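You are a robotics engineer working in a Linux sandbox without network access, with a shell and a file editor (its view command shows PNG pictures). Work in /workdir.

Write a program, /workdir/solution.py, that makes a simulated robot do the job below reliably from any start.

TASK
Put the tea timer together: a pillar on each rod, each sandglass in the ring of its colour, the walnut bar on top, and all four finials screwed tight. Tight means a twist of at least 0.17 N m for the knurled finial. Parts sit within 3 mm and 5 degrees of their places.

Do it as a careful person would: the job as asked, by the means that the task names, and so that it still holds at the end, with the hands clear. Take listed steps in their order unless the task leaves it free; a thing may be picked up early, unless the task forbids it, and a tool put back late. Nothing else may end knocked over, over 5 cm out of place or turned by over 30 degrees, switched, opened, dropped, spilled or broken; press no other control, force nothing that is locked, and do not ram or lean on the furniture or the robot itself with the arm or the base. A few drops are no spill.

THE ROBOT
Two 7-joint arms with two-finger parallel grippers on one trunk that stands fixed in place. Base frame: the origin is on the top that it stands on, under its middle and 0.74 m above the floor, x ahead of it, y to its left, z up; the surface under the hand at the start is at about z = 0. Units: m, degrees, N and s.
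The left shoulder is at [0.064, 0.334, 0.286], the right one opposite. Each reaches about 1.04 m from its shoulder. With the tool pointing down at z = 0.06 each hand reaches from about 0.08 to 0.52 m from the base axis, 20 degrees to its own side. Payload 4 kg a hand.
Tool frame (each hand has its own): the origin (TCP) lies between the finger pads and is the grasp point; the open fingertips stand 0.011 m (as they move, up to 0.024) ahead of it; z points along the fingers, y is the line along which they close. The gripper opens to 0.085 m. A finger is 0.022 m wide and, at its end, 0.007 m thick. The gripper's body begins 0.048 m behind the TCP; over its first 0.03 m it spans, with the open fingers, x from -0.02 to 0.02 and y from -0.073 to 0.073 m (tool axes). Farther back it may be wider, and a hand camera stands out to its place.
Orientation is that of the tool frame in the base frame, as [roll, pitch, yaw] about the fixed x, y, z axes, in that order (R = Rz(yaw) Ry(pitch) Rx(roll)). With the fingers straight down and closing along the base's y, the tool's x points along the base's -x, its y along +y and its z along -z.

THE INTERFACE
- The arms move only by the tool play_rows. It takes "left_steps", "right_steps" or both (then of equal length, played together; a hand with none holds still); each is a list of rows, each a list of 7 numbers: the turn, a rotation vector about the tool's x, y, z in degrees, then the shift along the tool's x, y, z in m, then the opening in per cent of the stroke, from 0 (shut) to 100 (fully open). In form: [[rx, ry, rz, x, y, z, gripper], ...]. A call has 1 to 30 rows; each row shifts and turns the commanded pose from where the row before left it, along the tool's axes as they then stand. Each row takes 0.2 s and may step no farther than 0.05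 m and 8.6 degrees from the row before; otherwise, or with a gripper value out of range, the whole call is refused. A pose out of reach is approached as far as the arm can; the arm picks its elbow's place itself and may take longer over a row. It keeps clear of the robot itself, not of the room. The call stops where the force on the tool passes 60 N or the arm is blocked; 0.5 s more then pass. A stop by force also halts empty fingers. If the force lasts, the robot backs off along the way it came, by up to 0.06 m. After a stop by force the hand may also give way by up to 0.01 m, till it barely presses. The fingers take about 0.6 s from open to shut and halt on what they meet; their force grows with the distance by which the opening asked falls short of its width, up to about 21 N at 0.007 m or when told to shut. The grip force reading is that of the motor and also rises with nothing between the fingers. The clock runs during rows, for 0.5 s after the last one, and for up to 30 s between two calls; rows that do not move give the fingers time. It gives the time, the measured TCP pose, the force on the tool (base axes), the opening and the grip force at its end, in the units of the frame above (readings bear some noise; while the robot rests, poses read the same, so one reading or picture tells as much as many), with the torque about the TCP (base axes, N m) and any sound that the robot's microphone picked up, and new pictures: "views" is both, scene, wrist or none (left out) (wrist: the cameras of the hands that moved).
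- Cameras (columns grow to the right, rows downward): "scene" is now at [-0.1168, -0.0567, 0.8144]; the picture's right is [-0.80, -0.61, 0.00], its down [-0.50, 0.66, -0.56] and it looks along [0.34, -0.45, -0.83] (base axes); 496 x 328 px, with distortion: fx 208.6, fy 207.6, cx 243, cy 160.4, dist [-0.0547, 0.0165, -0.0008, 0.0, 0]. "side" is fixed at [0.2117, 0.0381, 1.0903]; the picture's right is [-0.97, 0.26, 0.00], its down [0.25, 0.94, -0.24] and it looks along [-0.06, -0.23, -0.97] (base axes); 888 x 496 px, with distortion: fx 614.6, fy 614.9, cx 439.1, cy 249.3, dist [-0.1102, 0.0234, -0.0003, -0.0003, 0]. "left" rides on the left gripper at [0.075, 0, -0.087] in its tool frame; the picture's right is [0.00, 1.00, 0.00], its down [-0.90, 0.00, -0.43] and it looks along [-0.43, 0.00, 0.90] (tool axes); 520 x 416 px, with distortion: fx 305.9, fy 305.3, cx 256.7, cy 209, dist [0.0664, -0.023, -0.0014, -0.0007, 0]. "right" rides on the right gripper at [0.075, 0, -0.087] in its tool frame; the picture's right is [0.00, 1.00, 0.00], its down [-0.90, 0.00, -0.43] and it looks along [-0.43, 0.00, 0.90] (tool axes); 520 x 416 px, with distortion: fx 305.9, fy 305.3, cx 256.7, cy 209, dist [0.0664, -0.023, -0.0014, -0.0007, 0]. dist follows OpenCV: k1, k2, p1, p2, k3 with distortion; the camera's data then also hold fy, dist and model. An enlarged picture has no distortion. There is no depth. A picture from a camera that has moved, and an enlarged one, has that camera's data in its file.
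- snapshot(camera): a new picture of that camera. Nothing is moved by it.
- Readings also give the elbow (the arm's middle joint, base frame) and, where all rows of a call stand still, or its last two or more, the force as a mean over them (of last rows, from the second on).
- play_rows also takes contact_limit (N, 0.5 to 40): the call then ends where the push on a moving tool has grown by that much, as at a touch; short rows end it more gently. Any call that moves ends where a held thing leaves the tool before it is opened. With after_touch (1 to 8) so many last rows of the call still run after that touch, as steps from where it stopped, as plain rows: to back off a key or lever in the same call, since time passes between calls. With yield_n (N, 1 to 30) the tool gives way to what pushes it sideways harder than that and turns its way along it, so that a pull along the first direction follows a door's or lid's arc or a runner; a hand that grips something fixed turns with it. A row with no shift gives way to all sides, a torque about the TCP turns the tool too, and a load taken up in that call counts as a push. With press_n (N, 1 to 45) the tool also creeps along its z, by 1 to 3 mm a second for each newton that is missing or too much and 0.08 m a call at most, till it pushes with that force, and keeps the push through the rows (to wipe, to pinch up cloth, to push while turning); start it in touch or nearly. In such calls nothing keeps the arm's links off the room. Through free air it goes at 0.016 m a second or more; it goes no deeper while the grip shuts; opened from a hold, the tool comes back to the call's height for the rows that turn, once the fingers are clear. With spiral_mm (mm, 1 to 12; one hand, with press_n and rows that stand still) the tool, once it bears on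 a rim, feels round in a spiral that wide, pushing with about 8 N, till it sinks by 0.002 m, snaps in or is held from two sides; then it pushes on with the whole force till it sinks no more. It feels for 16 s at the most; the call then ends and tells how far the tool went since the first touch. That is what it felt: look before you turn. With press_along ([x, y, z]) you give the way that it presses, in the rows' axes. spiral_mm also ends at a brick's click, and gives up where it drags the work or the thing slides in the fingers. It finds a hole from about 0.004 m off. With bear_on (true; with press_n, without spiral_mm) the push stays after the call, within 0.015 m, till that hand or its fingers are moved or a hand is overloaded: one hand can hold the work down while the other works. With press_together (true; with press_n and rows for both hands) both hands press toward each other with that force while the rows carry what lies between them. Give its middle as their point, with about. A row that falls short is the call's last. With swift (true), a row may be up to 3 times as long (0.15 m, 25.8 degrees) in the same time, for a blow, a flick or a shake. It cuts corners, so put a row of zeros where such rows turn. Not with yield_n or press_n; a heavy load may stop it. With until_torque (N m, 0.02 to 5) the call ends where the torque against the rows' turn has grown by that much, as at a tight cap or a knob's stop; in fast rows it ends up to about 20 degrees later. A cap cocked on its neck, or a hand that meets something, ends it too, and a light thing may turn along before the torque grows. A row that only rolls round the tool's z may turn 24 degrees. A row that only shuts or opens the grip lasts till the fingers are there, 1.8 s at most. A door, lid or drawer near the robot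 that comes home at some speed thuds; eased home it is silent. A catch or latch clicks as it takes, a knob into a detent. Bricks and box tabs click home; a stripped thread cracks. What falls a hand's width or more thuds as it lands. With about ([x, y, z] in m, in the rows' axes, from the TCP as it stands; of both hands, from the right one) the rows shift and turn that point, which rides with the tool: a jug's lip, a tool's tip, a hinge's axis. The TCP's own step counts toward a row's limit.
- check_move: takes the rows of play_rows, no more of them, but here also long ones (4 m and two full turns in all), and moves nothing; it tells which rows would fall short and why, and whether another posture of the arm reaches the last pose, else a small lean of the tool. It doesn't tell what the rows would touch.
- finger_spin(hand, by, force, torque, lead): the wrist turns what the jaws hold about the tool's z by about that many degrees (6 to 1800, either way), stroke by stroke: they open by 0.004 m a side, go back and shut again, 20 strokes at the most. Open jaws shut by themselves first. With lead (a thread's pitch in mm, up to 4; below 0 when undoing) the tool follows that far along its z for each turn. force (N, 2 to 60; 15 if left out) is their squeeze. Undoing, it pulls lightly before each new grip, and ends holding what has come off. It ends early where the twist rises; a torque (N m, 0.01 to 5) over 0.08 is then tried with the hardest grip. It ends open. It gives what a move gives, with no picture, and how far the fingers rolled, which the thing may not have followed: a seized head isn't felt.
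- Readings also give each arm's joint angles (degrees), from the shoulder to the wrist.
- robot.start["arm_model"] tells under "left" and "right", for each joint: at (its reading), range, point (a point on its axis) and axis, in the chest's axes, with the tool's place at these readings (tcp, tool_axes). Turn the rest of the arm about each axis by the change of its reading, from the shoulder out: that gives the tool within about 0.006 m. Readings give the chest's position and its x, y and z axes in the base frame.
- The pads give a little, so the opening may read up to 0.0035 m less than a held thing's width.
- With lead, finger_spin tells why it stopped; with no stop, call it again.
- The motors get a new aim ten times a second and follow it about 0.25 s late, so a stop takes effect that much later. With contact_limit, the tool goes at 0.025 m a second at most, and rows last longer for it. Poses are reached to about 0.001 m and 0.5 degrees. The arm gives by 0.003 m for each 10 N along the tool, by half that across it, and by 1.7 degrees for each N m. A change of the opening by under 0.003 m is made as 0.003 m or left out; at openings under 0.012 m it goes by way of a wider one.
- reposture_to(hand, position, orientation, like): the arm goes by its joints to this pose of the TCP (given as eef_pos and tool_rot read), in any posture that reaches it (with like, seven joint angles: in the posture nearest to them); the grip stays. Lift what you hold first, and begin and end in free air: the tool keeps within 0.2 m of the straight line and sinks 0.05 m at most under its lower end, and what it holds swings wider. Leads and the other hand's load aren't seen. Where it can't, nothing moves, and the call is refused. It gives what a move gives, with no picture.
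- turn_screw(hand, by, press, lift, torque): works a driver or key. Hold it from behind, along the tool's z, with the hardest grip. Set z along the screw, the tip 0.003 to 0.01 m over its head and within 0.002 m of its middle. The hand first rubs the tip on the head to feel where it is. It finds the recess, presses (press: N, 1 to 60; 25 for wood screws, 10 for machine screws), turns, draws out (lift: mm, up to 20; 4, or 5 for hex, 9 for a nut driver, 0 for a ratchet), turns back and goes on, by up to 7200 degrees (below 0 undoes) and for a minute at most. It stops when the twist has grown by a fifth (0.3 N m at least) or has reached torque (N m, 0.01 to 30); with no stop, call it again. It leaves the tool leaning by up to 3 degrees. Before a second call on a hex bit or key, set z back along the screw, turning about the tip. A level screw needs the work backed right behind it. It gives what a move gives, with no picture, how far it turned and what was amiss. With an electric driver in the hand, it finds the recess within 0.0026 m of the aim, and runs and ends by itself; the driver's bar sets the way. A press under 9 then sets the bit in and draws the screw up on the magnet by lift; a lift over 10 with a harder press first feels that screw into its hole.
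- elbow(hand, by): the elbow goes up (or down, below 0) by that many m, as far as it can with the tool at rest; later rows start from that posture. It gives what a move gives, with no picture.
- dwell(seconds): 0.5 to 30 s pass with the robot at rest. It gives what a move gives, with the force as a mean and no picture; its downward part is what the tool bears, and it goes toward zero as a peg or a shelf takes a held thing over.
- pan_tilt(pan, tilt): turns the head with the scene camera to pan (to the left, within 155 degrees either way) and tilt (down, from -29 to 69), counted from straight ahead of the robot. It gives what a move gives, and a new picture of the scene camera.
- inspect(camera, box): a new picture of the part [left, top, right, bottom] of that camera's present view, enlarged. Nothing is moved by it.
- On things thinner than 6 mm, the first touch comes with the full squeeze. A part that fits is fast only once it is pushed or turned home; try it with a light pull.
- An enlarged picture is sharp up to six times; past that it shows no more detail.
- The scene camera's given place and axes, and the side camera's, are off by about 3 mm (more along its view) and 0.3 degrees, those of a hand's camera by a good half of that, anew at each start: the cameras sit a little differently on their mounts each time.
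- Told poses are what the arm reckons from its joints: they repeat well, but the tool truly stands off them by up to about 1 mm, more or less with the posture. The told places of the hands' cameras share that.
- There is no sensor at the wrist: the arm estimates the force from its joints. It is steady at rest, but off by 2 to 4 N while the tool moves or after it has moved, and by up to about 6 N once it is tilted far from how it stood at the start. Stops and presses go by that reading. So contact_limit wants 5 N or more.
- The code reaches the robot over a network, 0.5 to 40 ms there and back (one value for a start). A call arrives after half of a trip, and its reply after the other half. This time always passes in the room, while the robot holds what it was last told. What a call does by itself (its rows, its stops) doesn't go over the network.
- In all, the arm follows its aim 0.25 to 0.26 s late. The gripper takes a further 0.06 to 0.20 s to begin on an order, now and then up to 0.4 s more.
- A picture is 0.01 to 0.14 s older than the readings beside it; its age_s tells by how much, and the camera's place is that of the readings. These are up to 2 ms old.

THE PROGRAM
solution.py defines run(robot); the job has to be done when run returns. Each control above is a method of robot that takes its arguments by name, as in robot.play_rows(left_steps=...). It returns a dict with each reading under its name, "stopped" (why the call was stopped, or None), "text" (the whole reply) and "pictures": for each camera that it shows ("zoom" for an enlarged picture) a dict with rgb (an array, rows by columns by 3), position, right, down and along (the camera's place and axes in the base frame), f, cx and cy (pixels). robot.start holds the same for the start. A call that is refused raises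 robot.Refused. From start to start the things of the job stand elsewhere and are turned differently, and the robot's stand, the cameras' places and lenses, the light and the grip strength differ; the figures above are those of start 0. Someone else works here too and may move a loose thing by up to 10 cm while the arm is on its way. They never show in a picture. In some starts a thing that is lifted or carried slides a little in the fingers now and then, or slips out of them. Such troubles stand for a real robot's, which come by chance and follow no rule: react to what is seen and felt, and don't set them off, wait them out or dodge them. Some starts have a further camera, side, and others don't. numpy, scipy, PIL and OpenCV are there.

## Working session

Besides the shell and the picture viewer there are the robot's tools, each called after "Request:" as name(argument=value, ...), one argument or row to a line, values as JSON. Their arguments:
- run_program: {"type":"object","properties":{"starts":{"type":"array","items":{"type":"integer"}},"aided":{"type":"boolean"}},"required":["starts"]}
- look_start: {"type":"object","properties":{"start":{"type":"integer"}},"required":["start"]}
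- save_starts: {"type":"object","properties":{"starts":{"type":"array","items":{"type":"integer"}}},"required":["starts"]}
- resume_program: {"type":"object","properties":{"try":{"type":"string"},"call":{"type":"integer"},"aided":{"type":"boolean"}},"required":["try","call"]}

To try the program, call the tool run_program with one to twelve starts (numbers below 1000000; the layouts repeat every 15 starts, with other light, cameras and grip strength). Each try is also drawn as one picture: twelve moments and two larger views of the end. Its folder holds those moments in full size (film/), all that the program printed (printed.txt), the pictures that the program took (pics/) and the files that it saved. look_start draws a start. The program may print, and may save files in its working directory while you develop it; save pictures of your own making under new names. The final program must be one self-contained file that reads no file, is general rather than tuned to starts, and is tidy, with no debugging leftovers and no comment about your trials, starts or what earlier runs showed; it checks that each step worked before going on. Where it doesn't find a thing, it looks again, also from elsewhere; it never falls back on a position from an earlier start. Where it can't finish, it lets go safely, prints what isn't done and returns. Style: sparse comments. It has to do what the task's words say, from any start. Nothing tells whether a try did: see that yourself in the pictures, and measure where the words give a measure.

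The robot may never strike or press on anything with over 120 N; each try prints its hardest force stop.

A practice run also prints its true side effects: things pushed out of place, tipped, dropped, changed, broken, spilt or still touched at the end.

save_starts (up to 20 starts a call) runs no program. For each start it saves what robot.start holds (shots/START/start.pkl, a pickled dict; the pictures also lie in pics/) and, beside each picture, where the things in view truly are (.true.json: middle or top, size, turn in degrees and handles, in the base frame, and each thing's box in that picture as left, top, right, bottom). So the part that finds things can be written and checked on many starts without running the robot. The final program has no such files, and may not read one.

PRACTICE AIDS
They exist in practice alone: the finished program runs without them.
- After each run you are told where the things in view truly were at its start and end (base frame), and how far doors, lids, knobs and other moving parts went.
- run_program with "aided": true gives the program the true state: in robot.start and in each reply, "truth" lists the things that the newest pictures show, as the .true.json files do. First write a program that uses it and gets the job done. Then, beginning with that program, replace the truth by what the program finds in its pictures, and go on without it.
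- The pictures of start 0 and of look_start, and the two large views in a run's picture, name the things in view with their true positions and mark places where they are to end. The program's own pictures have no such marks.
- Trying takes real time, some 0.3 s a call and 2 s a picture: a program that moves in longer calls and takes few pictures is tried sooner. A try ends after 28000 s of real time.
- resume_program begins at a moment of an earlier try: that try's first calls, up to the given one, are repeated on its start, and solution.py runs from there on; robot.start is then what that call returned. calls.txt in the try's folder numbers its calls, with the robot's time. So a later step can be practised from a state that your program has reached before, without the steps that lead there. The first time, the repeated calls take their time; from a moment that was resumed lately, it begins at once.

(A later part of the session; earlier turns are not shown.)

```bash
cd /workdir && cat src/f_eyes.py
```

```text
# ---------------------------------------------------------------- keeping track of things

WANTED = {("base", ""): 1, ("holder", ""): 1, ("bar", ""): 1, **{("glass", hue): 1 for hue in RINGS},
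          ("pillar", ""): 4, ("finial", ""): 4}
PASS_MARK = {"base": 0.6, "holder": 0.52, "bar": 0.58, "glass": 0.4, "finial": 0.45, "pillar": 0.3}
KEEP_MARK = {"base": 0.3, "bar": 0.35, "glass": 0.24, "finial": 0.28}
HELD_MARK = {"bar": 0.5, "glass": 0.4, "finial": 0.45, "pillar": 0.28}
SLIDE = {"bar": 0.013, "glass": 0.025, "finial": 0.013, "pillar": 0.03}
FALLEN_MARK, HELD_SLACK, CLOSE = 0.4, 20, 0.5
CELL = 0.01
CELLS = grid((-0.5, -0.9), (1.0, 0.9), CELL)


def standing(kind):
    """The usual ways in which a thing rests at the origin."""
    return {"bar": [frame(BAR_REST * UP), frame()], "base": []}.get(kind, [frame()])


def lying(kind):
    return frame((-HEIGHT[kind] / 2, 0, WIDTH[kind] / 2), turn(1, np.pi / 2))


def settled(thing, solids):
    """The thing with the small errors taken out that its resting on something rules out; None if it rests on nothing."""
    axis, tilts = thing.pose[:3, 2], TILTS[thing.kind]
    if axis[2] < 0 and (thing.kind in ("pillar", "bar") or thing.kind == "glass" and axis[2] < -0.5):
        axis = -axis
    off = np.abs(tilts - np.arccos(min(axis[2], 1)))
    if off.min() < 0.004 / np.abs(marrow(thing.kind)[0]).max():
        axis = (turn(2, np.arctan2(axis[1], axis[0])) @ turn(1, tilts[off.argmin()]))[:, 2]
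    across = unit(np.cross(axis, thing.pose[:3, 0]))
    pose = frame(thing.middle - HEIGHT[thing.kind] / 2 * axis, np.stack([np.cross(across, axis), across, axis], 1))
    skin = apply(pose, edges_of(thing.kind, thing.colour, False)[1][:, 0])
    gaps = np.min([skin[:, 2]] + [solid_distance(solid, skin) for solid in solids], 0)
    drop = gaps[skin[:, 2] < skin[:, 2].min() + 0.0015].min()
    return replace(thing, pose=shifted(pose, -drop * (abs(drop) < 0.004) * UP)) if gaps.min() < 0.004 else None


def refit(view, thing, solids, reach):
    """A resting thing fitted anew, free to move as it could on what it rests on."""
    is_long = thing.kind in ("base", "holder", "bar") or not thing.upright
    tilt = 0.02 * (thing.kind == "pillar" and thing.support is not None)
    return fit(view, thing, solids, (reach, reach, 0, tilt, tilt, 10 * reach * is_long), reach)


def in_fingers(view, thing, tool, solids):
    """A held thing fitted anew, free to slide and to swing between the pads; a great change must be plain to see."""
    pads = frame(apply(tool, 0.01 * UP), turn(2, np.arctan2(tool[1, 1], tool[0, 1]) - np.pi / 2))
    spread = (0.002, 0.0005, 0.003, 0.01, 0.05, 0.01 * (thing.kind == "bar" or not thing.upright))
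    seeds = [pads @ frame(-drop * UP, turn(1, tilt)) @ inverse(pads) @ thing.pose
             for tilt in (0, -0.09, 0.09, -0.2, 0.2) for drop in np.arange(-0.004, SLIDE[thing.kind], 0.004)]
    near = fit(view, thing, solids, spread, 0.002, pads)

    def merit(found):
        swing = np.linalg.norm(found.pose[:3, 2] - thing.pose[:3, 2])
        return found.score - (0.04 * (found is not near) + 0.5 * swing) / max(found.seen, 0.3)

    return max(near, *(fit(view, replace(thing, pose=seed), solids, spread, 0.004, pads) for seed in seeds), key=merit)


def convincing(thing, share):
    mark = PASS_MARK[thing.kind] + 0.1 * (not thing.upright) - 0.17 * (thing.colour == "walnut")
    return thing.seen > share and thing.score > mark


def disc(radius):
    return np.linalg.norm(grid([-radius] * 2, [radius + CELL / 2] * 2, CELL), axis=-1) < radius + 0.003


class Ground:
    """What a run of views shows of the table: where it is bare, and what else stands on it."""

    def __init__(self, space):
        self.space, self.votes = space, np.zeros(CELLS.shape[:2])
        self.reset()

    def reset(self):
        self.views = []
        self.seen, self.bare, self.studied = np.zeros((3,) + CELLS.shape[:2], bool)

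    def read(self, view):
        seen = view.sees(CELLS, self.space.solids())
        return seen, seen & (sample(view.tinted("table"), view.project(CELLS)) > 0.5)

    def vote(self, view):
        seen, bare = self.read(view)
        self.votes += 2 * bare - seen

    def add(self, view):
        seen, bare = self.read(view)
        self.views.append(view)
        self.seen |= seen
        self.bare |= bare
        self.studied |= ndimage.binary_erosion(seen & (np.linalg.norm(CELLS - view.eye, axis=-1) < CLOSE), disc(0.02))

    def outline(self):
        """The corners, as cell numbers, of the hull around the large bare stretches that the work stands by."""
        labels = ndimage.label(ndimage.binary_opening(self.votes > 0, disc(0.02)))[0]
        fixtures = [thing.at for thing in self.space.things if thing.kind not in WIDTH]
        if fixtures:
            beside = np.any([np.linalg.norm(CELLS - at, axis=-1) < 0.13 for at in fixtures + [0]], 0)
            labels *= np.isin(labels, labels[beside])
        sizes = np.bincount(labels.ravel(), labels.ravel() > 0)
        cells = np.argwhere(sizes[labels] > max(0.08 * sizes.max(), 1))
        return cv2.convexHull(np.int32(cells if len(cells) else [(0, 0)]))[:, 0]

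    def table(self):
        return cv2.fillConvexPoly(np.zeros(self.votes.shape, np.uint8), self.outline()[:, ::-1].copy(), 1) > 0

    def depth(self, thing):
        """How far the thing is within the table's outline."""
        return cv2.pointPolygonTest(self.outline(), ((thing.middle - CELLS[0, 0])[:2] / CELL).tolist(), True) * CELL

    def edges(self):
        """The table's long edges with other things seen beyond them: the way out, and how far it is."""
        outline, edges = self.outline(), []
        corners = cv2.approxPolyDP(outline, 2, True)[:, 0]
        for a, b in zip(corners, np.roll(corners, -1, axis=0)):
            out = unit((b - a)[::-1] * [1, -1])
            beyond = ndimage.map_coordinates(self.votes, (np.linspace(a, b, 20) + 4 * out).T, order=0)
            if np.linalg.norm(b - a) * CELL > 0.25 and (beyond < 0).mean() > 0.4:
                edges.append((*out, (outline @ out).max() * CELL + CELLS[0, 0, :2] @ out))
        return np.reshape(edges, (-1, 3))

    def room(self):
        """Each cell's distance from the known things and the robot's feet."""
        return np.min([solid_distance(solid, CELLS + 0.015 * UP) for solid in self.space.solids() + self.space.feet], 0)

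    def clutter(self):
        """Points in whatever stands on the table besides the known things."""
        taken = self.seen & ~self.bare & ndimage.binary_erosion(self.table(), disc(0.02)) & (self.room() > 0.025)
        feet = CELLS[ndimage.binary_opening(taken, np.ones((2, 2)))]
        points = feet[:, None] + np.arange(0.01, 0.24, 0.015)[:, None] * UP
        clear = np.any([view.sees(points) & (sample(view.tinted("table"), view.project(points)) > 0.5)
                        for view in self.views], 0)
        return points[np.cumsum(clear, 1) == 0]

    def clearings(self, thing, near, count):
        """Poses for the thing on bare spots, the nearest first; one that is not upright may also be laid down."""
        radius = 0.12 if thing.kind == "bar" else 0.04 if thing.upright else 0.06
        free = ndimage.binary_erosion(self.bare & self.table(), disc(radius)) & (self.room() > radius + 0.015)
        spots = CELLS[::4, ::4][free[::4, ::4]]
        spots = spots[np.argsort(np.linalg.norm(spots - near, axis=1))[:2 * count:2]]
        poses = [shifted(rest.pose, BAR_REST * UP) for rest in self.space.things if (rest.kind, thing.kind) == ("rest", "bar")]
        for i, spot in enumerate(spots):
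            poses.append(frame(spot, turn(2, heading(thing.pose))))
            if not thing.upright and thing.kind != "bar":
                poses.append(frame(spot, turn(2, 2.4 * i)) @ lying(thing.kind))
        return poses

    def riddle(self, near):
        """The spot most likely to hold a missing thing; it then counts as studied."""
        open_cells = ndimage.binary_dilation(self.table(), disc(0.06), mask=~self.seen)
        open_cells &= ~self.studied & (self.room() > 0.005)
        promise = ndimage.gaussian_filter(open_cells * np.where(self.bare, 0.05, 1.0 + self.seen), 2.2) * open_cells
        promise = np.minimum(promise, 0.8) * np.exp(-np.linalg.norm(CELLS - near, axis=-1) / 0.2)
        spot = CELLS[np.unravel_index(promise.argmax(), promise.shape)]
        self.studied |= np.linalg.norm(CELLS - spot, axis=-1) < 0.04
        return spot


class Eyes:
    """Takes pictures, and keeps the list of things true to them."""

    def __init__(self, drive):
        self.drive, self.space = drive, drive.space
        pictures = drive.reading["pictures"]
        self.gains = {camera: [balance(picture["rgb"])] for camera, picture in pictures.items()}
        self.corrections = {camera: np.eye(4) for camera in pictures}
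        self.lenses = {arm: View(pictures[arm.name], None, None) for arm in self.space.arms}
        for arm, lens in self.lenses.items():
            lens.pose = inverse(drive.tool(arm)) @ lens.pose
        self.ground, self.leads, self.unsure = Ground(self.space), [], set()

    def view(self, camera, picture):
        drive, balls, solids = self.drive, [MAST[:-1] if camera == "scene" else MAST], list(TRUNK_SOLIDS)
        for arm in self.space.arms:
            if arm.name == camera:
                balls += [arm.column, drive.balls(arm)[:10]]
                solids += hand_solids(drive.tool(arm), drive.gap(arm))
            else:
                balls += [arm.column, drive.balls(arm)]
        return View(picture, np.concatenate(balls), solids, np.median(self.gains[camera], 0), self.corrections[camera])

    def snapshot(self, camera):
        picture = self.drive.call("snapshot", camera=camera)["pictures"][camera]
        self.gains[camera].append(balance(picture["rgb"]))
        return self.view(camera, picture)

    def close_up(self, arm, balls):
        """An enlarged picture by the hand's camera of some balls, given in the tool frame."""
        lens = self.lenses[arm]
        pixels = lens.project(balls[:, :3])
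        radii = lens.focal[0] * balls[:, 3:] / np.linalg.norm(balls[:, :3] - lens.eye, axis=1, keepdims=True)
        corners = np.clip([(pixels - radii).min(0), (pixels + radii).max(0)], 0, lens.size)
        reply = self.drive.call("inspect", camera=arm.name, box=np.int32(corners).ravel().tolist())
        view = self.view(arm.name, reply["pictures"]["zoom"])
        view.slack = HELD_SLACK
        return view

    def panorama(self, zoom=2.8):
        """The head camera's view, pieced together from enlarged parts."""
        whole = self.drive.call("snapshot", camera="scene")["pictures"]["scene"]
        size = np.array(whole["rgb"].shape[1::-1])
        focal, centre = zoom * whole["f"], zoom * np.array([whole["cx"], whole["cy"]])
        rgb = np.zeros((*np.int32(zoom * size[::-1]), 3), np.uint8)
        for share in np.ndindex(3, 3):
            corner = np.array(share) / 2 * (size - size / zoom)
            part = self.drive.call("inspect", camera="scene", box=np.int32([*corner, *corner + size / zoom]).tolist())
            part = part["pictures"]["zoom"]
            scale = focal / part["f"]
            onto = np.c_[scale * np.eye(2), centre - scale * np.array([part["cx"], part["cy"]])]
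            cv2.warpAffine(part["rgb"], onto, rgb.shape[1::-1], rgb, borderMode=cv2.BORDER_TRANSPARENT)
        return self.view("scene", {**part, "rgb": rgb, "f": focal, "cx": centre[0], "cy": centre[1]})

    def look_at(self, point, eyes=()):
        """A view of the point by a free hand's camera, from a place away from the given ones."""
        drive = self.drive
        options = [(stop.cost + np.linalg.norm(drive.miss(arm, stop.poses[0])), arm, stop.poses)
                   for arm in self.space.arms if arm not in drive.held
                   for stop in self.space.lookouts(arm, point, self.lenses[arm].pose)
                   if all(np.linalg.norm((stop.poses[0] @ self.lenses[arm].pose)[:3, 3] - eye) > 0.15 for eye in eyes)]
        for _, arm, poses in sorted(options, key=lambda option: option[0])[:4]:
            with suppress(Blocked):
                drive.travel(arm, poses)
                return self.snapshot(arm.name)
        return None

    def known(self, kind, colour=""):
        return [thing for thing in self.space.things if thing.kind == kind and colour in ("", thing.colour)]

    def missing(self):
        return [key for key, count in WANTED.items() if len(self.known(*key)) < count]

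    def move(self, thing, pose):
        for rider in self.space.things:
            if rider.support is thing:
                rider.pose = pose @ inverse(thing.pose) @ rider.pose
        thing.pose = pose

    def finds(self, view, kind, colour, near, within, besides=None):
        """Things of a kind that the view shows besides the known ones; doubtful ones are noted as leads."""
        others = [thing for thing in self.space.things if besides is None or besides not in (thing, thing.support)]
        solids = [solid for thing in others for solid in solids_of(thing)]
        rivals = [thing for thing in others if thing.kind not in ("holder", "rest")]
        for seeds in self.seeds(view, kind, colour, near, within, solids):
            fits = [refit(view, seed, solids, 0.008 if kind in ("base", "holder", "bar") else 0.005) for seed in seeds]
            for thing in sorted(fits, key=lambda thing: -thing.score):
                is_new = all(np.hypot(*(thing.middle - other.middle)[:2]) > 0.018 for other in rivals)
                if is_new and convincing(thing, 0.5) and (thing.support or self.stands_free(view, thing, solids)):
                    rivals.append(thing)
                    if self.is_plain(view, thing):
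                        yield thing
                    elif self.ground.depth(thing) > 0.015:
                        self.leads.append((thing.score, thing.middle))

    def is_plain(self, view, thing):
        """Whether one view is enough to be sure of a find; one far from the base, or that may have fallen, takes several."""
        if thing.kind in WIDTH and self.drive.mishap is not None:
            return thing.support and np.linalg.norm(thing.middle - view.eye) < CLOSE
        is_at_hand = thing.kind == "base" or any(np.linalg.norm(thing.at - base.at) < CLOSE for base in self.known("base"))
        return is_at_hand and thing.upright and (thing.support or thing.kind != "pillar")

    def seeds(self, view, kind, colour, near, within, solids):
        """Lists of rough poses worth fitting."""
        if kind == "base":
            yield spot_base(view, near, within, solids)
        for holder in self.known("holder") if kind == "pillar" else []:
            pillars = [Thing(kind, holder.pose @ frame((x, 0, SOCKET_FLOOR)), support=holder) for x in SOCKETS]
            yield [pillar for pillar in pillars if np.abs(pillar.at - near).max() < within]
        yield [seed for pose in standing(kind) for seed in spot(view, Thing(kind, pose, colour), near, within, solids, 6)]
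        if kind in ("pillar", "glass", "finial"):
            yield spot(view, Thing(kind, lying(kind), colour), near, within, solids, 6)

    def stands_free(self, view, thing, solids):
        """Whether the thing is on the table and clear of the solids, with mostly bare table around it."""
        if thing.kind in WIDTH and Space.thing_gap(balls_of(thing), solids) < -0.004:
            return False
        reach = np.linalg.norm(solids_of(thing)[0][1][:2]) + 0.02 + 0.04 * (not thing.upright)
        points = thing.middle * [1, 1, 0] + reach * spokes(36)[0]
        points = points[view.sees(points, solids + solids_of(thing))]
        is_bare = sample(view.tinted("table"), view.project(points)) > 0.5
        return self.ground.depth(thing) > -0.02 and is_bare.sum() > 0.55 * len(points)

    def track(self, view, thing):
        """Brings a thing's place up to date; tells whether the view shows it."""
        is_close = np.linalg.norm(thing.middle - view.eye) < CLOSE
        near, far = [refit(view, thing, self.space.solids([thing]), reach) for reach in (0.003, 0.009)]
        found = far if far.score > near.score + 0.03 else near
        share = 0.06 if thing.kind == "base" else 0.25
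        if not convincing(found, share):
            is_faint = near.seen > share and near.score > KEEP_MARK.get(thing.kind, 1)
            found = next(self.finds(view, thing.kind, thing.colour, thing.at, 0.13, thing), near if is_faint else None)
        if found and (is_close or np.linalg.norm(found.middle - thing.middle) > 0.02):
            self.move(thing, found.pose)
            thing.support = found.support
        return found is not None

    def shows(self, view, thing):
        """Whether the view shows the thing where it is thought to be."""
        found = fit(view, thing, self.space.solids([thing]), (0.001, 0.001, 0.002, 0.02, 0.02, 0), 0.003)
        return convincing(found, 0.25) and not strayed(found.pose, shifted(thing.pose, -0.002 * UP), 0.0045)

    def review(self, view):
        """Tracks the loose things that the view shows from close by, or that are not yet sure."""
        held = [thing for thing, _ in self.drive.held.values()]
        for thing in list(self.space.things):
            is_loose = thing.kind != "rest" and thing not in held and getattr(thing.support, "kind", "") != "base"
            if is_loose and (thing in self.unsure or np.linalg.norm(thing.middle - view.eye) < CLOSE):
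                if rated(view, thing, self.space.solids([thing])).seen > 0.6 and self.track(view, thing):
                    self.unsure.discard(thing)

    def take_in(self, view):
        """Tracks the known things, adds missing ones and maps the ground."""
        self.review(view)
        self.ground.vote(view)
        for (kind, colour), count in WANTED.items():
            lacking = count - len(self.known(kind, colour))
            for thing in islice(self.finds(view, kind, colour, CELLS.mean((0, 1)), 0.8), lacking):
                self.space.things.append(thing)
                if kind == "bar" and thing.at[2] > BAR_REST / 2 and not self.known("rest"):
                    self.space.things.append(Thing("rest", shifted(thing.pose, -thing.at[2] * UP)))
        self.ground.add(view)
        self.update_space()

    def update_space(self):
        around = [(*thing.middle, 0.13 if thing.upright else min(self.ground.depth(thing), 0.2)) for thing in self.space.things]
        self.space.fence(np.reshape(around, (-1, 4)), self.ground.edges())
        self.space.clutter = KDTree(self.ground.clutter())

    def search(self):
        """Looks with every camera, then from elsewhere for as long as something is missing."""
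        self.ground.reset()
        self.unsure, mishap, visited = set(self.space.things), self.drive.mishap, []
        if "side" in self.gains:
            self.take_in(self.snapshot("side"))
        self.take_in(self.panorama())
        for arm in self.space.arms:
            self.take_in(self.snapshot(arm.name))
        for pan in (-60, 0, 60):
            if not self.known("base"):
                self.drive.call("pan_tilt", pan=pan, tilt=60)
                self.take_in(self.panorama())
        near = np.mean([thing.at for thing in self.space.things] or [CELLS.mean((0, 1))], 0)
        if mishap is not None:
            near = mishap
            self.leads += [(0.42, near)] + [(0.33, thing.at) for thing in self.space.things if thing.kind not in WIDTH]
        for attempt in range(14):
            if not self.missing():
                break
            leads = [(score - 0.7 * np.linalg.norm(spot - near), spot) for score, spot in self.leads
                     if all(np.linalg.norm(spot - other) > 0.06 for other in visited)]
            leads = [lead for lead in leads if lead[0] > 0.15 - 0.05 * attempt]
            spot = max(leads, key=lambda lead: lead[0])[1] if leads else self.ground.riddle(near)
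            visited += [spot] * bool(leads)
            self.rummage(spot, 4 if leads or attempt > 7 else 1)
        self.leads, self.drive.mishap = [], mishap if self.missing() else None

    def rummage(self, spot, looks):
        """Looks at a spot from several sides for missing things, however they lie."""
        views = []
        while self.missing() and len(views) < looks:
            view = self.look_at(spot, [view.eye for view in views])
            if view:
                views.append(view)
                self.take_in(view)
            if len(views) > 2 if view else len(views) == 2:
                for kind, colour in self.missing():
                    self.piece_together(views, Thing(kind, frame(), colour), spot)
            if not view:
                return

    def piece_together(self, views, wanted, spot):
        """Adds the wanted part if the views agree on it, and it rests on something and is not a known one."""
        solids = self.space.solids()
        twins = [solid for thing in self.known(wanted.kind) for solid in solids_of(thing)]
        found = unearth(views, wanted, spot, solids) if wanted.kind in WIDTH else []
        mark = FALLEN_MARK + 0.1 * (wanted.kind == "bar")
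        found = [settled(thing, solids) for thing in found if thing.score > mark and thing.seen > 0.3]
        for thing in sorted(filter(None, found), key=lambda thing: -thing.score):
            overhang = 0.1 * (thing.score - FALLEN_MARK)  # A sure find may lie past the table's known outline.
            if self.ground.depth(thing) > -overhang and Space.thing_gap(balls_of(thing), twins) > -0.004:
                self.space.things.append(thing)
                self.update_space()
                return

    def calibrate(self, arm, base):
        """Finds how a hand's camera truly sits, from views of the base with the wrist rolled three ways."""
        points = np.concatenate([grid((-0.06, -0.06), (0.07, 0.07), 0.03).reshape(-1, 3) + z * UP for z in (0.21, 0.25)])
        poses = self.space.rolls(arm, base.at + points, np.radians(np.linspace(-100, 100, 9)))
        costs = self.space.pose_cost(arm, poses, STROKE, self.space.solids()) + 12 * np.linalg.norm(points - 0.2 * UP, axis=1)
        if not np.isfinite(costs.min()):
            return
        poses, views = poses[costs.argmin()], []
        self.drive.travel(arm, poses)
        for leg in (poses[:1], poses[1:5], poses[5:]):
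            self.drive.follow(arm, leg)
            views.append(self.snapshot(arm.name))
            self.take_in(views[-1])

        def placed(view, step):
            return replace(base, pose=view.pose @ inverse(nudge(step[6:])) @ inverse(view.pose) @ base.pose @ nudge(step))

        spread = [0.005, 0.005, 0, 0, 0, 0.02] + [0.002] * 3 + [0.004] * 3
        step = adjust(views, placed, self.space.solids([base]), spread, 0.007)
        self.corrections[arm.name] = self.corrections[arm.name] @ nudge(step[6:])
        self.move(base, base.pose @ nudge(step))

    def gauge(self, arm):
        """Measures how the held thing has tilted or slid in the fingers; tells whether it is seen there."""
        thing, tool = self.drive.held[arm][0], self.drive.tool(arm)
        balls = np.concatenate([balls_of(thing) + [0, 0, -drop, 0.008] for drop in (0, SLIDE[thing.kind])])
        found = in_fingers(self.close_up(arm, moved_balls(inverse(tool), balls)), thing, tool, self.space.solids([thing]))
        is_held = found.seen > 0.2 and found.score > HELD_MARK[thing.kind]
        if is_held:
            self.drive.held[arm], thing.pose = (thing, inverse(tool) @ found.pose), found.pose
        return is_held
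```

```bash
cd /workdir && cat src/g_job.py
```

```text
# ---------------------------------------------------------------- the job

@dataclass(eq=False)
class Slot:
    """A part's place on the base, and how far above it the part first meets its rod or ring."""
    kind: str
    colour: str
    seat: tuple
    mouth: float
    thing: Thing | None = None
    done: bool = False

    @property
    def name(self):
        return Thing(self.kind, None, self.colour).name


def tool_for(kind, pose, grasp, near):
    """Of the tool poses that go with a thing's pose and a grasp, the nearest to the given one."""
    tools = Space.spins(kind, pose) @ inverse(grasp)
    return tools[np.abs(tools - near).sum((1, 2)).argmin()]


class Job:
    def __init__(self, robot):
        self.space = Space([Arm(name, robot.start) for name in ("left", "right")], robot.start)
        self.drive = Driver(robot, self.space)
        self.eyes = Eyes(self.drive)
        self.base = None
        self.slots = [Slot("pillar", "", (x, 0, SLAB[2]), ROD_TIP - SLAB[2]) for x in RODS]
        self.slots += [Slot("glass", hue, (x, 0, SLAB[2] - SEAT_DEPTH), SEAT_DEPTH) for hue, x in RINGS.items()]
        self.slots += [Slot("bar", "", (0, 0, BAR_SEAT), ROD_TIP - BAR_SEAT)]
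        self.slots += [Slot("finial", "", (x, 0, THREAD_START), ROD_TIP - THREAD_START) for x in RODS]

    def assemble(self):
        self.eyes.search()
        if not self.eyes.known("base"):
            raise Trouble("the base was not found")
        self.base = self.eyes.known("base")[0]
        for arm in self.space.arms:
            with suppress(Blocked):
                self.eyes.calibrate(arm, self.base)
        trouble, setbacks = None, 0
        for _ in range(90):
            try:
                if trouble:
                    self.recover(trouble)
                    trouble = None
                if not self.advance():
                    return
            except Trouble as error:
                trouble, setbacks = error, setbacks + 1
                if setbacks > 20:
                    raise

    def advance(self):
        """Does the next step; tells whether there was one."""
        self.adopt()
        pending = [slot for slot in self.slots if not slot.done]
        slots = [slot for slot in pending if slot.kind == pending[0].kind]
        if not slots:
            return False
        for slot in slots:
            if slot.thing:
                self.screw(slot)
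                return True
        if len(self.loose(slots[0].kind)) < len(slots):
            self.eyes.search()
            if self.adopt():
                return True
        if slots[0].kind == "bar":
            self.check_unfixed()
        loose = self.loose(slots[0].kind)
        if not loose:
            raise Trouble(f"no {slots[0].name} was found")
        self.move_one(loose, slots)
        return True

    def move_one(self, loose, slots):
        """Brings one of the parts nearer to its slot, a fallen one first, making room for it if need be."""
        fallen = [thing for thing in loose if not thing.upright][:1]
        first = (fallen or loose)[0]
        choice = self.choose(fallen or loose, slots)
        if not choice and self.shove(first, surely=True):
            return
        choice = choice or self.set_aside(first) or fallen and self.choose(loose, slots)
        if not choice:
            if self.shove(first, surely=False):
                return
            raise Trouble(f"no way was found to bring a {first.name} to its place", first)
        thing, plan, slot, spot = choice
        if self.take(thing, plan):
            self.put(plan.arm, slot, spot)
            self.space.refused.clear()

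    def loose(self, kind):
        return [thing for thing in self.eyes.known(kind) if thing.support is not self.base]

    def seat(self, slot, thing):
        thing.pose, thing.support = self.goal(slot), self.base
        slot.thing, slot.done = thing, slot.kind != "finial"

    def fills(self, slot, thing):
        x, y, above = thing.at - self.goal(slot)[:3, 3]
        return thing.colour == slot.colour and thing.upright and np.hypot(x, y) < 0.003 and -0.008 < above < 0.003

    def adopt(self):
        """Counts loose parts that are seen in their places as put there; tells whether there were any."""
        pairs = [(slot, thing) for slot in self.slots if not slot.thing for thing in self.loose(slot.kind)
                 if self.fills(slot, thing)]
        for pair in pairs:
            self.seat(*pair)
        self.base.colour = "" if self.loose("bar") or not self.eyes.known("bar") else "walnut"
        return bool(pairs)

    def goal(self, slot):
        return self.base.pose @ frame(slot.seat)

    def choose(self, loose, slots):
        """The part to move next and the way to do it, with its slot or else a spot to take it from again; or None."""
        plans = {}
        for thing in loose:
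            fitting = [slot for slot in slots if slot.colour == thing.colour]
            ways = self.space.transfers(thing, [self.goal(slot) for slot in fitting])
            plans.update({(thing, slot): way for slot, way in zip(fitting, ways)})
        costs = np.array([[getattr(plans.get((thing, slot), Transfer), "cost", 50) for slot in slots] for thing in loose])
        pairs = [(loose[i], slots[j]) for i, j in zip(*linear_sum_assignment(costs))]
        options = [(plans[pair].cost, pair[0], plans[pair], pair[1], None) for pair in pairs if plans.get(pair)]
        limit = min([option[0] for option in options], default=np.inf) - 2
        for thing, slot in plans if limit > 2 else []:
            if (thing, slot) in pairs or thing.colour:
                options += self.relays(thing, self.goal(slot), limit)
        return min(options, key=lambda option: option[0])[1:] if options else None

    def relays(self, thing, goal, limit):
        """The ways to bring a thing to a bare spot from which it can go to the goal, or where it is more upright."""
        spots = self.eyes.ground.clearings(thing, (thing.at + goal[:3, 3]) / 2, 20)
        options = []
        for spot, first in zip(spots, self.space.transfers(thing, spots, limit)):
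            if first and first.cost < limit:
                second = self.space.transfers(replace(thing, pose=spot), [goal], limit - first.cost)[0]
                onward = second.cost if second else 12 if spot[2, 2] > thing.pose[2, 2] + 0.3 else 30
                if first.cost + onward < limit and (second or not thing.upright):
                    limit = first.cost + onward
                    options.append((limit + 2, thing, first, None, spot))
        return options

    def set_aside(self, thing):
        """A sandglass that stands close by the thing, with a way to bring it to a spot farther off; or None."""
        gaps = {glass: ball_distance(balls_of(glass), balls_of(thing)) for glass in self.loose("glass") if glass is not thing}
        for glass in sorted(gaps, key=gaps.get):
            if glass.upright and gaps[glass] < 0.09:
                spots = [spot for spot in self.eyes.ground.clearings(glass, glass.at, 20)
                         if np.linalg.norm(spot[:3, 3] - thing.middle) > 0.18]
                options = [(plan, spot) for plan, spot in zip(self.space.transfers(glass, spots), spots) if plan]
                if options:
                    plan, spot = min(options, key=lambda option: option[0].cost)
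                    return glass, plan, None, spot
        return None

    def shove(self, thing, surely):
        """Pushes a hemmed-in part to where it can surely be gripped, or else has more room; tells whether it did."""
        drive, space, pose = self.drive, self.space, thing.pose
        best, limit, would_topple = None, np.inf, thing.upright and thing.kind in ("pillar", "glass")
        for arm, stop, way in [] if would_topple else sorted(space.shoves(thing), key=lambda shove: shove[1].cost):
            thing.pose = shifted(pose, way)
            if stop.cost < limit and self.eyes.ground.depth(thing) > 0.04:
                regrip = space.transfers(thing, [thing.pose], min(20, limit - stop.cost))[0]
                room = space.thing_gap(balls_of(thing)[:, None], space.solids([thing]) + space.feet).clip(max=0.06).mean()
                hope = np.inf if surely else 40 - 150 * room - 50 * np.linalg.norm(way)
                cost = stop.cost + (regrip.cost if regrip else hope)
                if cost < limit:
                    best, limit = (arm, stop, way), cost
        thing.pose = pose
        if best:
            arm, stop, way = best
            drive.grip(arm, 0)
            self.approach(arm, stop)
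            drive.glide(arm, stop.poses[1:3])
            drive.follow(arm, stop.poses[3:], 0.005, touch=9)
            drive.follow(arm, [shifted(drive.aim[arm], -0.005 * unit(way))])
            space.refused.append((arm, stop.poses[0]))
            thing.pose = shifted(pose, way)
            drive.lose(thing)
            self.take_stock()
        return best is not None

    def approach(self, arm, stop):
        """Goes to the top of a stop's way; a way that the arm cannot take is not planned again."""
        try:
            self.drive.travel(arm, stop.poses)
            if not self.drive.can_follow(arm, stop.poses[1:]):
                raise Blocked(f"the {arm.name} arm cannot go down there")
        except Blocked:
            self.space.refused.append((arm, stop.poses[0]))
            raise

    def take(self, thing, plan):
        """Picks the thing up; tells whether it was where the plan had it."""
        drive, eyes, arm, poses = self.drive, self.eyes, plan.arm, plan.pick.poses
        drive.grip(arm, open_gap(thing.kind))
        self.approach(arm, plan.pick)
        view = eyes.snapshot(arm.name)
        eyes.review(view)
        if not eyes.track(view, thing):
            self.space.refused.append((arm, poses[0]))
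            self.doubt(thing, view)
            return False
        tool = tool_for(thing.kind, thing.pose, plan.grasp, poses[-1])
        if strayed(tool, poses[-1], 0.004):
            return False
        drive.glide(arm, shifted(poses[1:-1], tool[:3, 3] - poses[-1, :3, 3]))
        is_there = eyes.track(eyes.snapshot(arm.name), thing)
        closer = tool_for(thing.kind, thing.pose, plan.grasp, tool)
        if not is_there or strayed(closer, tool, 0.003):
            if not is_there:
                self.space.refused.append((arm, poses[0]))
            drive.follow(arm, poses[-2::-1])
            return False
        for _ in range(2):
            if drive.follow(arm, [closer], 0.005, touch=8):
                break
        if np.linalg.norm(drive.miss(arm, closer)) > 0.003:
            self.space.refused.append((arm, poses[0]))
            raise Trouble(f"something was in the way to the {thing.name}", thing)
        drive.settle(arm, closer, 0.0006)
        drive.grip(arm, 0)
        drive.check_width(arm, thing.kind, thing)
        grasp = inverse(drive.tool(arm)) @ closer @ plan.grasp
        grasp[1, 3], thing.support = 0.0, None
        drive.held[arm] = thing, grasp
        if not drive.follow(arm, shifted(poses[-2::-1], closer[:3, 3] - poses[-1, :3, 3])):
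            raise Trouble(f"the {thing.name} would not come up")
        if not eyes.gauge(arm):
            raise Trouble(f"the {thing.name} does not sit in the fingers as it should", thing)
        return True

    def doubt(self, thing, view):
        """Looks for a thing from elsewhere; one that is not there is struck off and searched for."""
        other = self.eyes.look_at(thing.middle, [view.eye])
        if not (other and self.eyes.track(other, thing)):
            self.drive.lose(thing)
            self.eyes.search()

    def sight_base(self, arm):
        """Measures the base from the hand, stepping aside if the load hides it."""
        drive, eyes, here = self.drive, self.eyes, self.drive.aim[arm]
        if drive.held[arm][0].kind != "bar" and eyes.track(eyes.snapshot(arm.name), self.base):
            return
        asides = shifted(here, np.outer([-0.09, 0.09], here[:3, 1]))
        costs = self.space.pose_cost(arm, asides[:, None], drive.gap(arm), self.space.solids([drive.held[arm][0]]))
        for aside in asides[np.argsort(costs)[:np.isfinite(costs).sum()]]:
            drive.travel(arm, np.array([aside, here]))
            is_seen = eyes.track(eyes.snapshot(arm.name), self.base)
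            drive.follow(arm, [here])
            if is_seen:
                return
        self.space.refused.append((arm, here))
        raise Trouble("the base is not seen where it was")

    def bring(self, arm, slot, spot):
        """Carries the held thing over its slot or spot; returns the way down and a function for the tool's last pose."""
        drive, thing = self.drive, self.drive.held[arm][0]

        def goal():
            return self.goal(slot) if slot else spot

        def end():
            return tool_for(thing.kind, goal(), drive.held[arm][1], stop.poses[-1])

        for _ in range(4):
            stop = self.space.place(arm, thing, drive.held[arm][1], goal())
            if np.isfinite(stop.cost):
                with suppress(Blocked):
                    self.approach(arm, stop)
                    if slot:
                        self.sight_base(arm)
                    self.eyes.gauge(arm)
                    if not strayed(end(), stop.poses[-1], 0.006):
                        return stop.poses, end
        raise Trouble(f"the {thing.name} could not be brought over its place")

    def put(self, arm, slot, spot=None):
        """Sets the held thing into its slot, or else down on the spot."""
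        drive, thing = self.drive, self.drive.held[arm][0]
        poses, end = self.bring(arm, slot, spot)
        self.insert(arm, end, slot.mouth if slot else 0.0)
        drive.release(arm, open_gap(thing.kind))
        if slot:
            self.seat(slot, thing)
        else:
            thing.pose = spot
        drive.follow(arm, shifted(poses[-2::-1], -drive.miss(arm, poses[-1]) * [1, 1, 0]))
        view = self.eyes.snapshot(arm.name)
        if slot:
            self.confirm([slot], view)
        elif not self.eyes.track(view, thing):
            self.doubt(thing, view)

    def insert(self, arm, end, mouth):
        """Lowers the held thing until it rests with the tool at end(), measuring anew before each attempt."""
        drive, eyes, thing = self.drive, self.eyes, self.drive.held[arm][0]
        for attempt in range(5):
            over = shifted(end(), (mouth + 0.005) * UP)
            drive.glide(arm, [over])
            if mouth and thing.kind != "bar":
                eyes.track(eyes.snapshot(arm.name), self.base)
            eyes.gauge(arm)
            if strayed(shifted(end(), (mouth + 0.005) * UP), over, 0.006):
                continue
            over = shifted(end(), (mouth + 0.003) * UP)
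            drive.glide(arm, [over])
            drive.settle(arm, over)
            if self.lower(arm, end) < (SEATED if mouth else 0.004 * (1 + attempt)):
                return
            if attempt and mouth:
                drive.feel_in(arm)
                if self.lower(arm, end) < SEATED:
                    return
        raise Trouble(f"the {thing.name} would not go into its place", thing)

    def lower(self, arm, end):
        """Goes straight down by touch; returns how far above its seat the held thing is then seen to be."""
        drive, left = self.drive, np.inf
        for _ in range(3):
            drive.follow(arm, [shifted(drive.aim[arm], ((end() - drive.aim[arm])[2, 3] - 0.005) * UP)], 0.003, touch=6)
            before, left = left, -drive.miss(arm, end())[2]
            if left < SEATED or before - left < 0.001:
                break
        self.eyes.gauge(arm)
        return -drive.miss(arm, end())[2]

    def confirm(self, slots, view=None):
        """Checks in pictures that the parts are in their places; those that are not are struck off."""
        eyes, tried = self.eyes, []
        while slots and len(tried) < 3:
            view = view or eyes.look_at(np.mean([slot.thing.middle for slot in slots], 0), tried)
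            if not view:
                break
            eyes.track(view, self.base)
            slots, tried, view = [slot for slot in slots if not eyes.shows(view, slot.thing)], tried + [view.eye], None
        for slot in slots:
            self.drive.lose(slot.thing)
            slot.thing, slot.done = None, False
        if slots:
            raise Trouble(f"the {slots[0].name} is not in its place")

    def check_unfixed(self):
        """The sandglasses can be knocked over until the bar is on, and a finial can fall until it is screwed on."""
        self.confirm([slot for slot in self.slots
                      if slot.thing and (not slot.done or slot.kind == "glass" and not self.base.colour)])

    def screw(self, slot):
        """Runs a finial down its rod, one stroke of the wrist at a time, and tightens it."""
        drive, finial = self.drive, slot.thing
        arm, stop, stroke = min(((arm, *self.space.wrenches(arm, finial)) for arm in self.space.arms),
                                key=lambda option: option[1].cost + np.linalg.norm(drive.miss(option[0], option[1].poses[0])))
        if not np.isfinite(stop.cost):
            raise Trouble("no hand can turn the finial")
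        drive.grip(arm, open_gap("finial"))
        planned = finial.at
        self.approach(arm, stop)
        if not self.eyes.track(self.eyes.snapshot(arm.name), self.base):
            self.space.refused.append((arm, stop.poses[0]))
            raise Trouble("the base is not seen where it was")
        if np.linalg.norm(finial.at - planned) > 0.004:
            return
        pose = shifted(stop.poses[-1], finial.at - planned)
        drive.glide(arm, [pose])
        drive.settle(arm, pose)
        pose = shifted(drive.aim[arm], (FINIAL_SEAT - finial.at[2]) * UP)
        while (thread := finial.at[2] - FINIAL_SEAT) > 0.0001:
            drive.wind(arm, shifted(pose, thread * UP), stroke)
            finial.pose = shifted(finial.pose, -min(PITCH * stroke / (2 * np.pi), thread) * UP)
        self.tighten(arm, pose, stroke)
        drive.follow(arm, [shifted(drive.aim[arm], 0.05 * UP)])
        slot.done = True

    def tighten(self, arm, pose, stroke):
        """Twists until the torque is felt, then on with the fingertips holding the bar down, which eases the finial tighter."""
        for torque in TORQUES:
            is_tight = any(self.drive.twist(arm, pose, stroke, torque) for _ in range(int(7 / stroke) + 1))
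            for _ in range(1 if is_tight else 2):
                self.drive.wind(arm, pose, stroke, dip=0.0035)
            if is_tight:
                return
        raise Trouble("a finial does not get tight")

    def let_go(self):
        """Sets down whatever is held and takes the hands up out of the things."""
        drive = self.drive
        for arm in self.space.arms:
            if arm not in drive.held and drive.opening[arm] == 0:
                drive.grip(arm, drive.gap(arm) + 0.012)
            drive.rise(arm)
        for arm, (thing, _) in list(drive.held.items()):
            for spot in self.eyes.ground.clearings(thing, thing.at, 20):
                if arm in drive.held:
                    with suppress(Trouble):
                        self.put(arm, None, spot)
            if arm in drive.held:
                raise Trouble(f"the {thing.name} could not be set down")

    def take_stock(self):
        self.let_go()
        self.eyes.search()
        self.adopt()
        self.check_unfixed()

    def recover(self, trouble):
        self.let_go()
        if trouble.suspect in self.space.things and not self.drive.held:
            self.drive.lose(trouble.suspect)
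        if self.drive.mishap is not None or not isinstance(trouble, Blocked):
            self.take_stock()

    def undone(self):
        return [slot.name for slot in self.slots if not slot.done]


def run(robot):
    job = Job(robot)
    try:
        job.assemble()
    except Trouble as trouble:
        print("Stopped:", trouble)
    finally:
        with suppress(Trouble):
            job.let_go()
    print("Not done: " + ", ".join(job.undone()) if job.undone() else "The tea timer is put together.")
```

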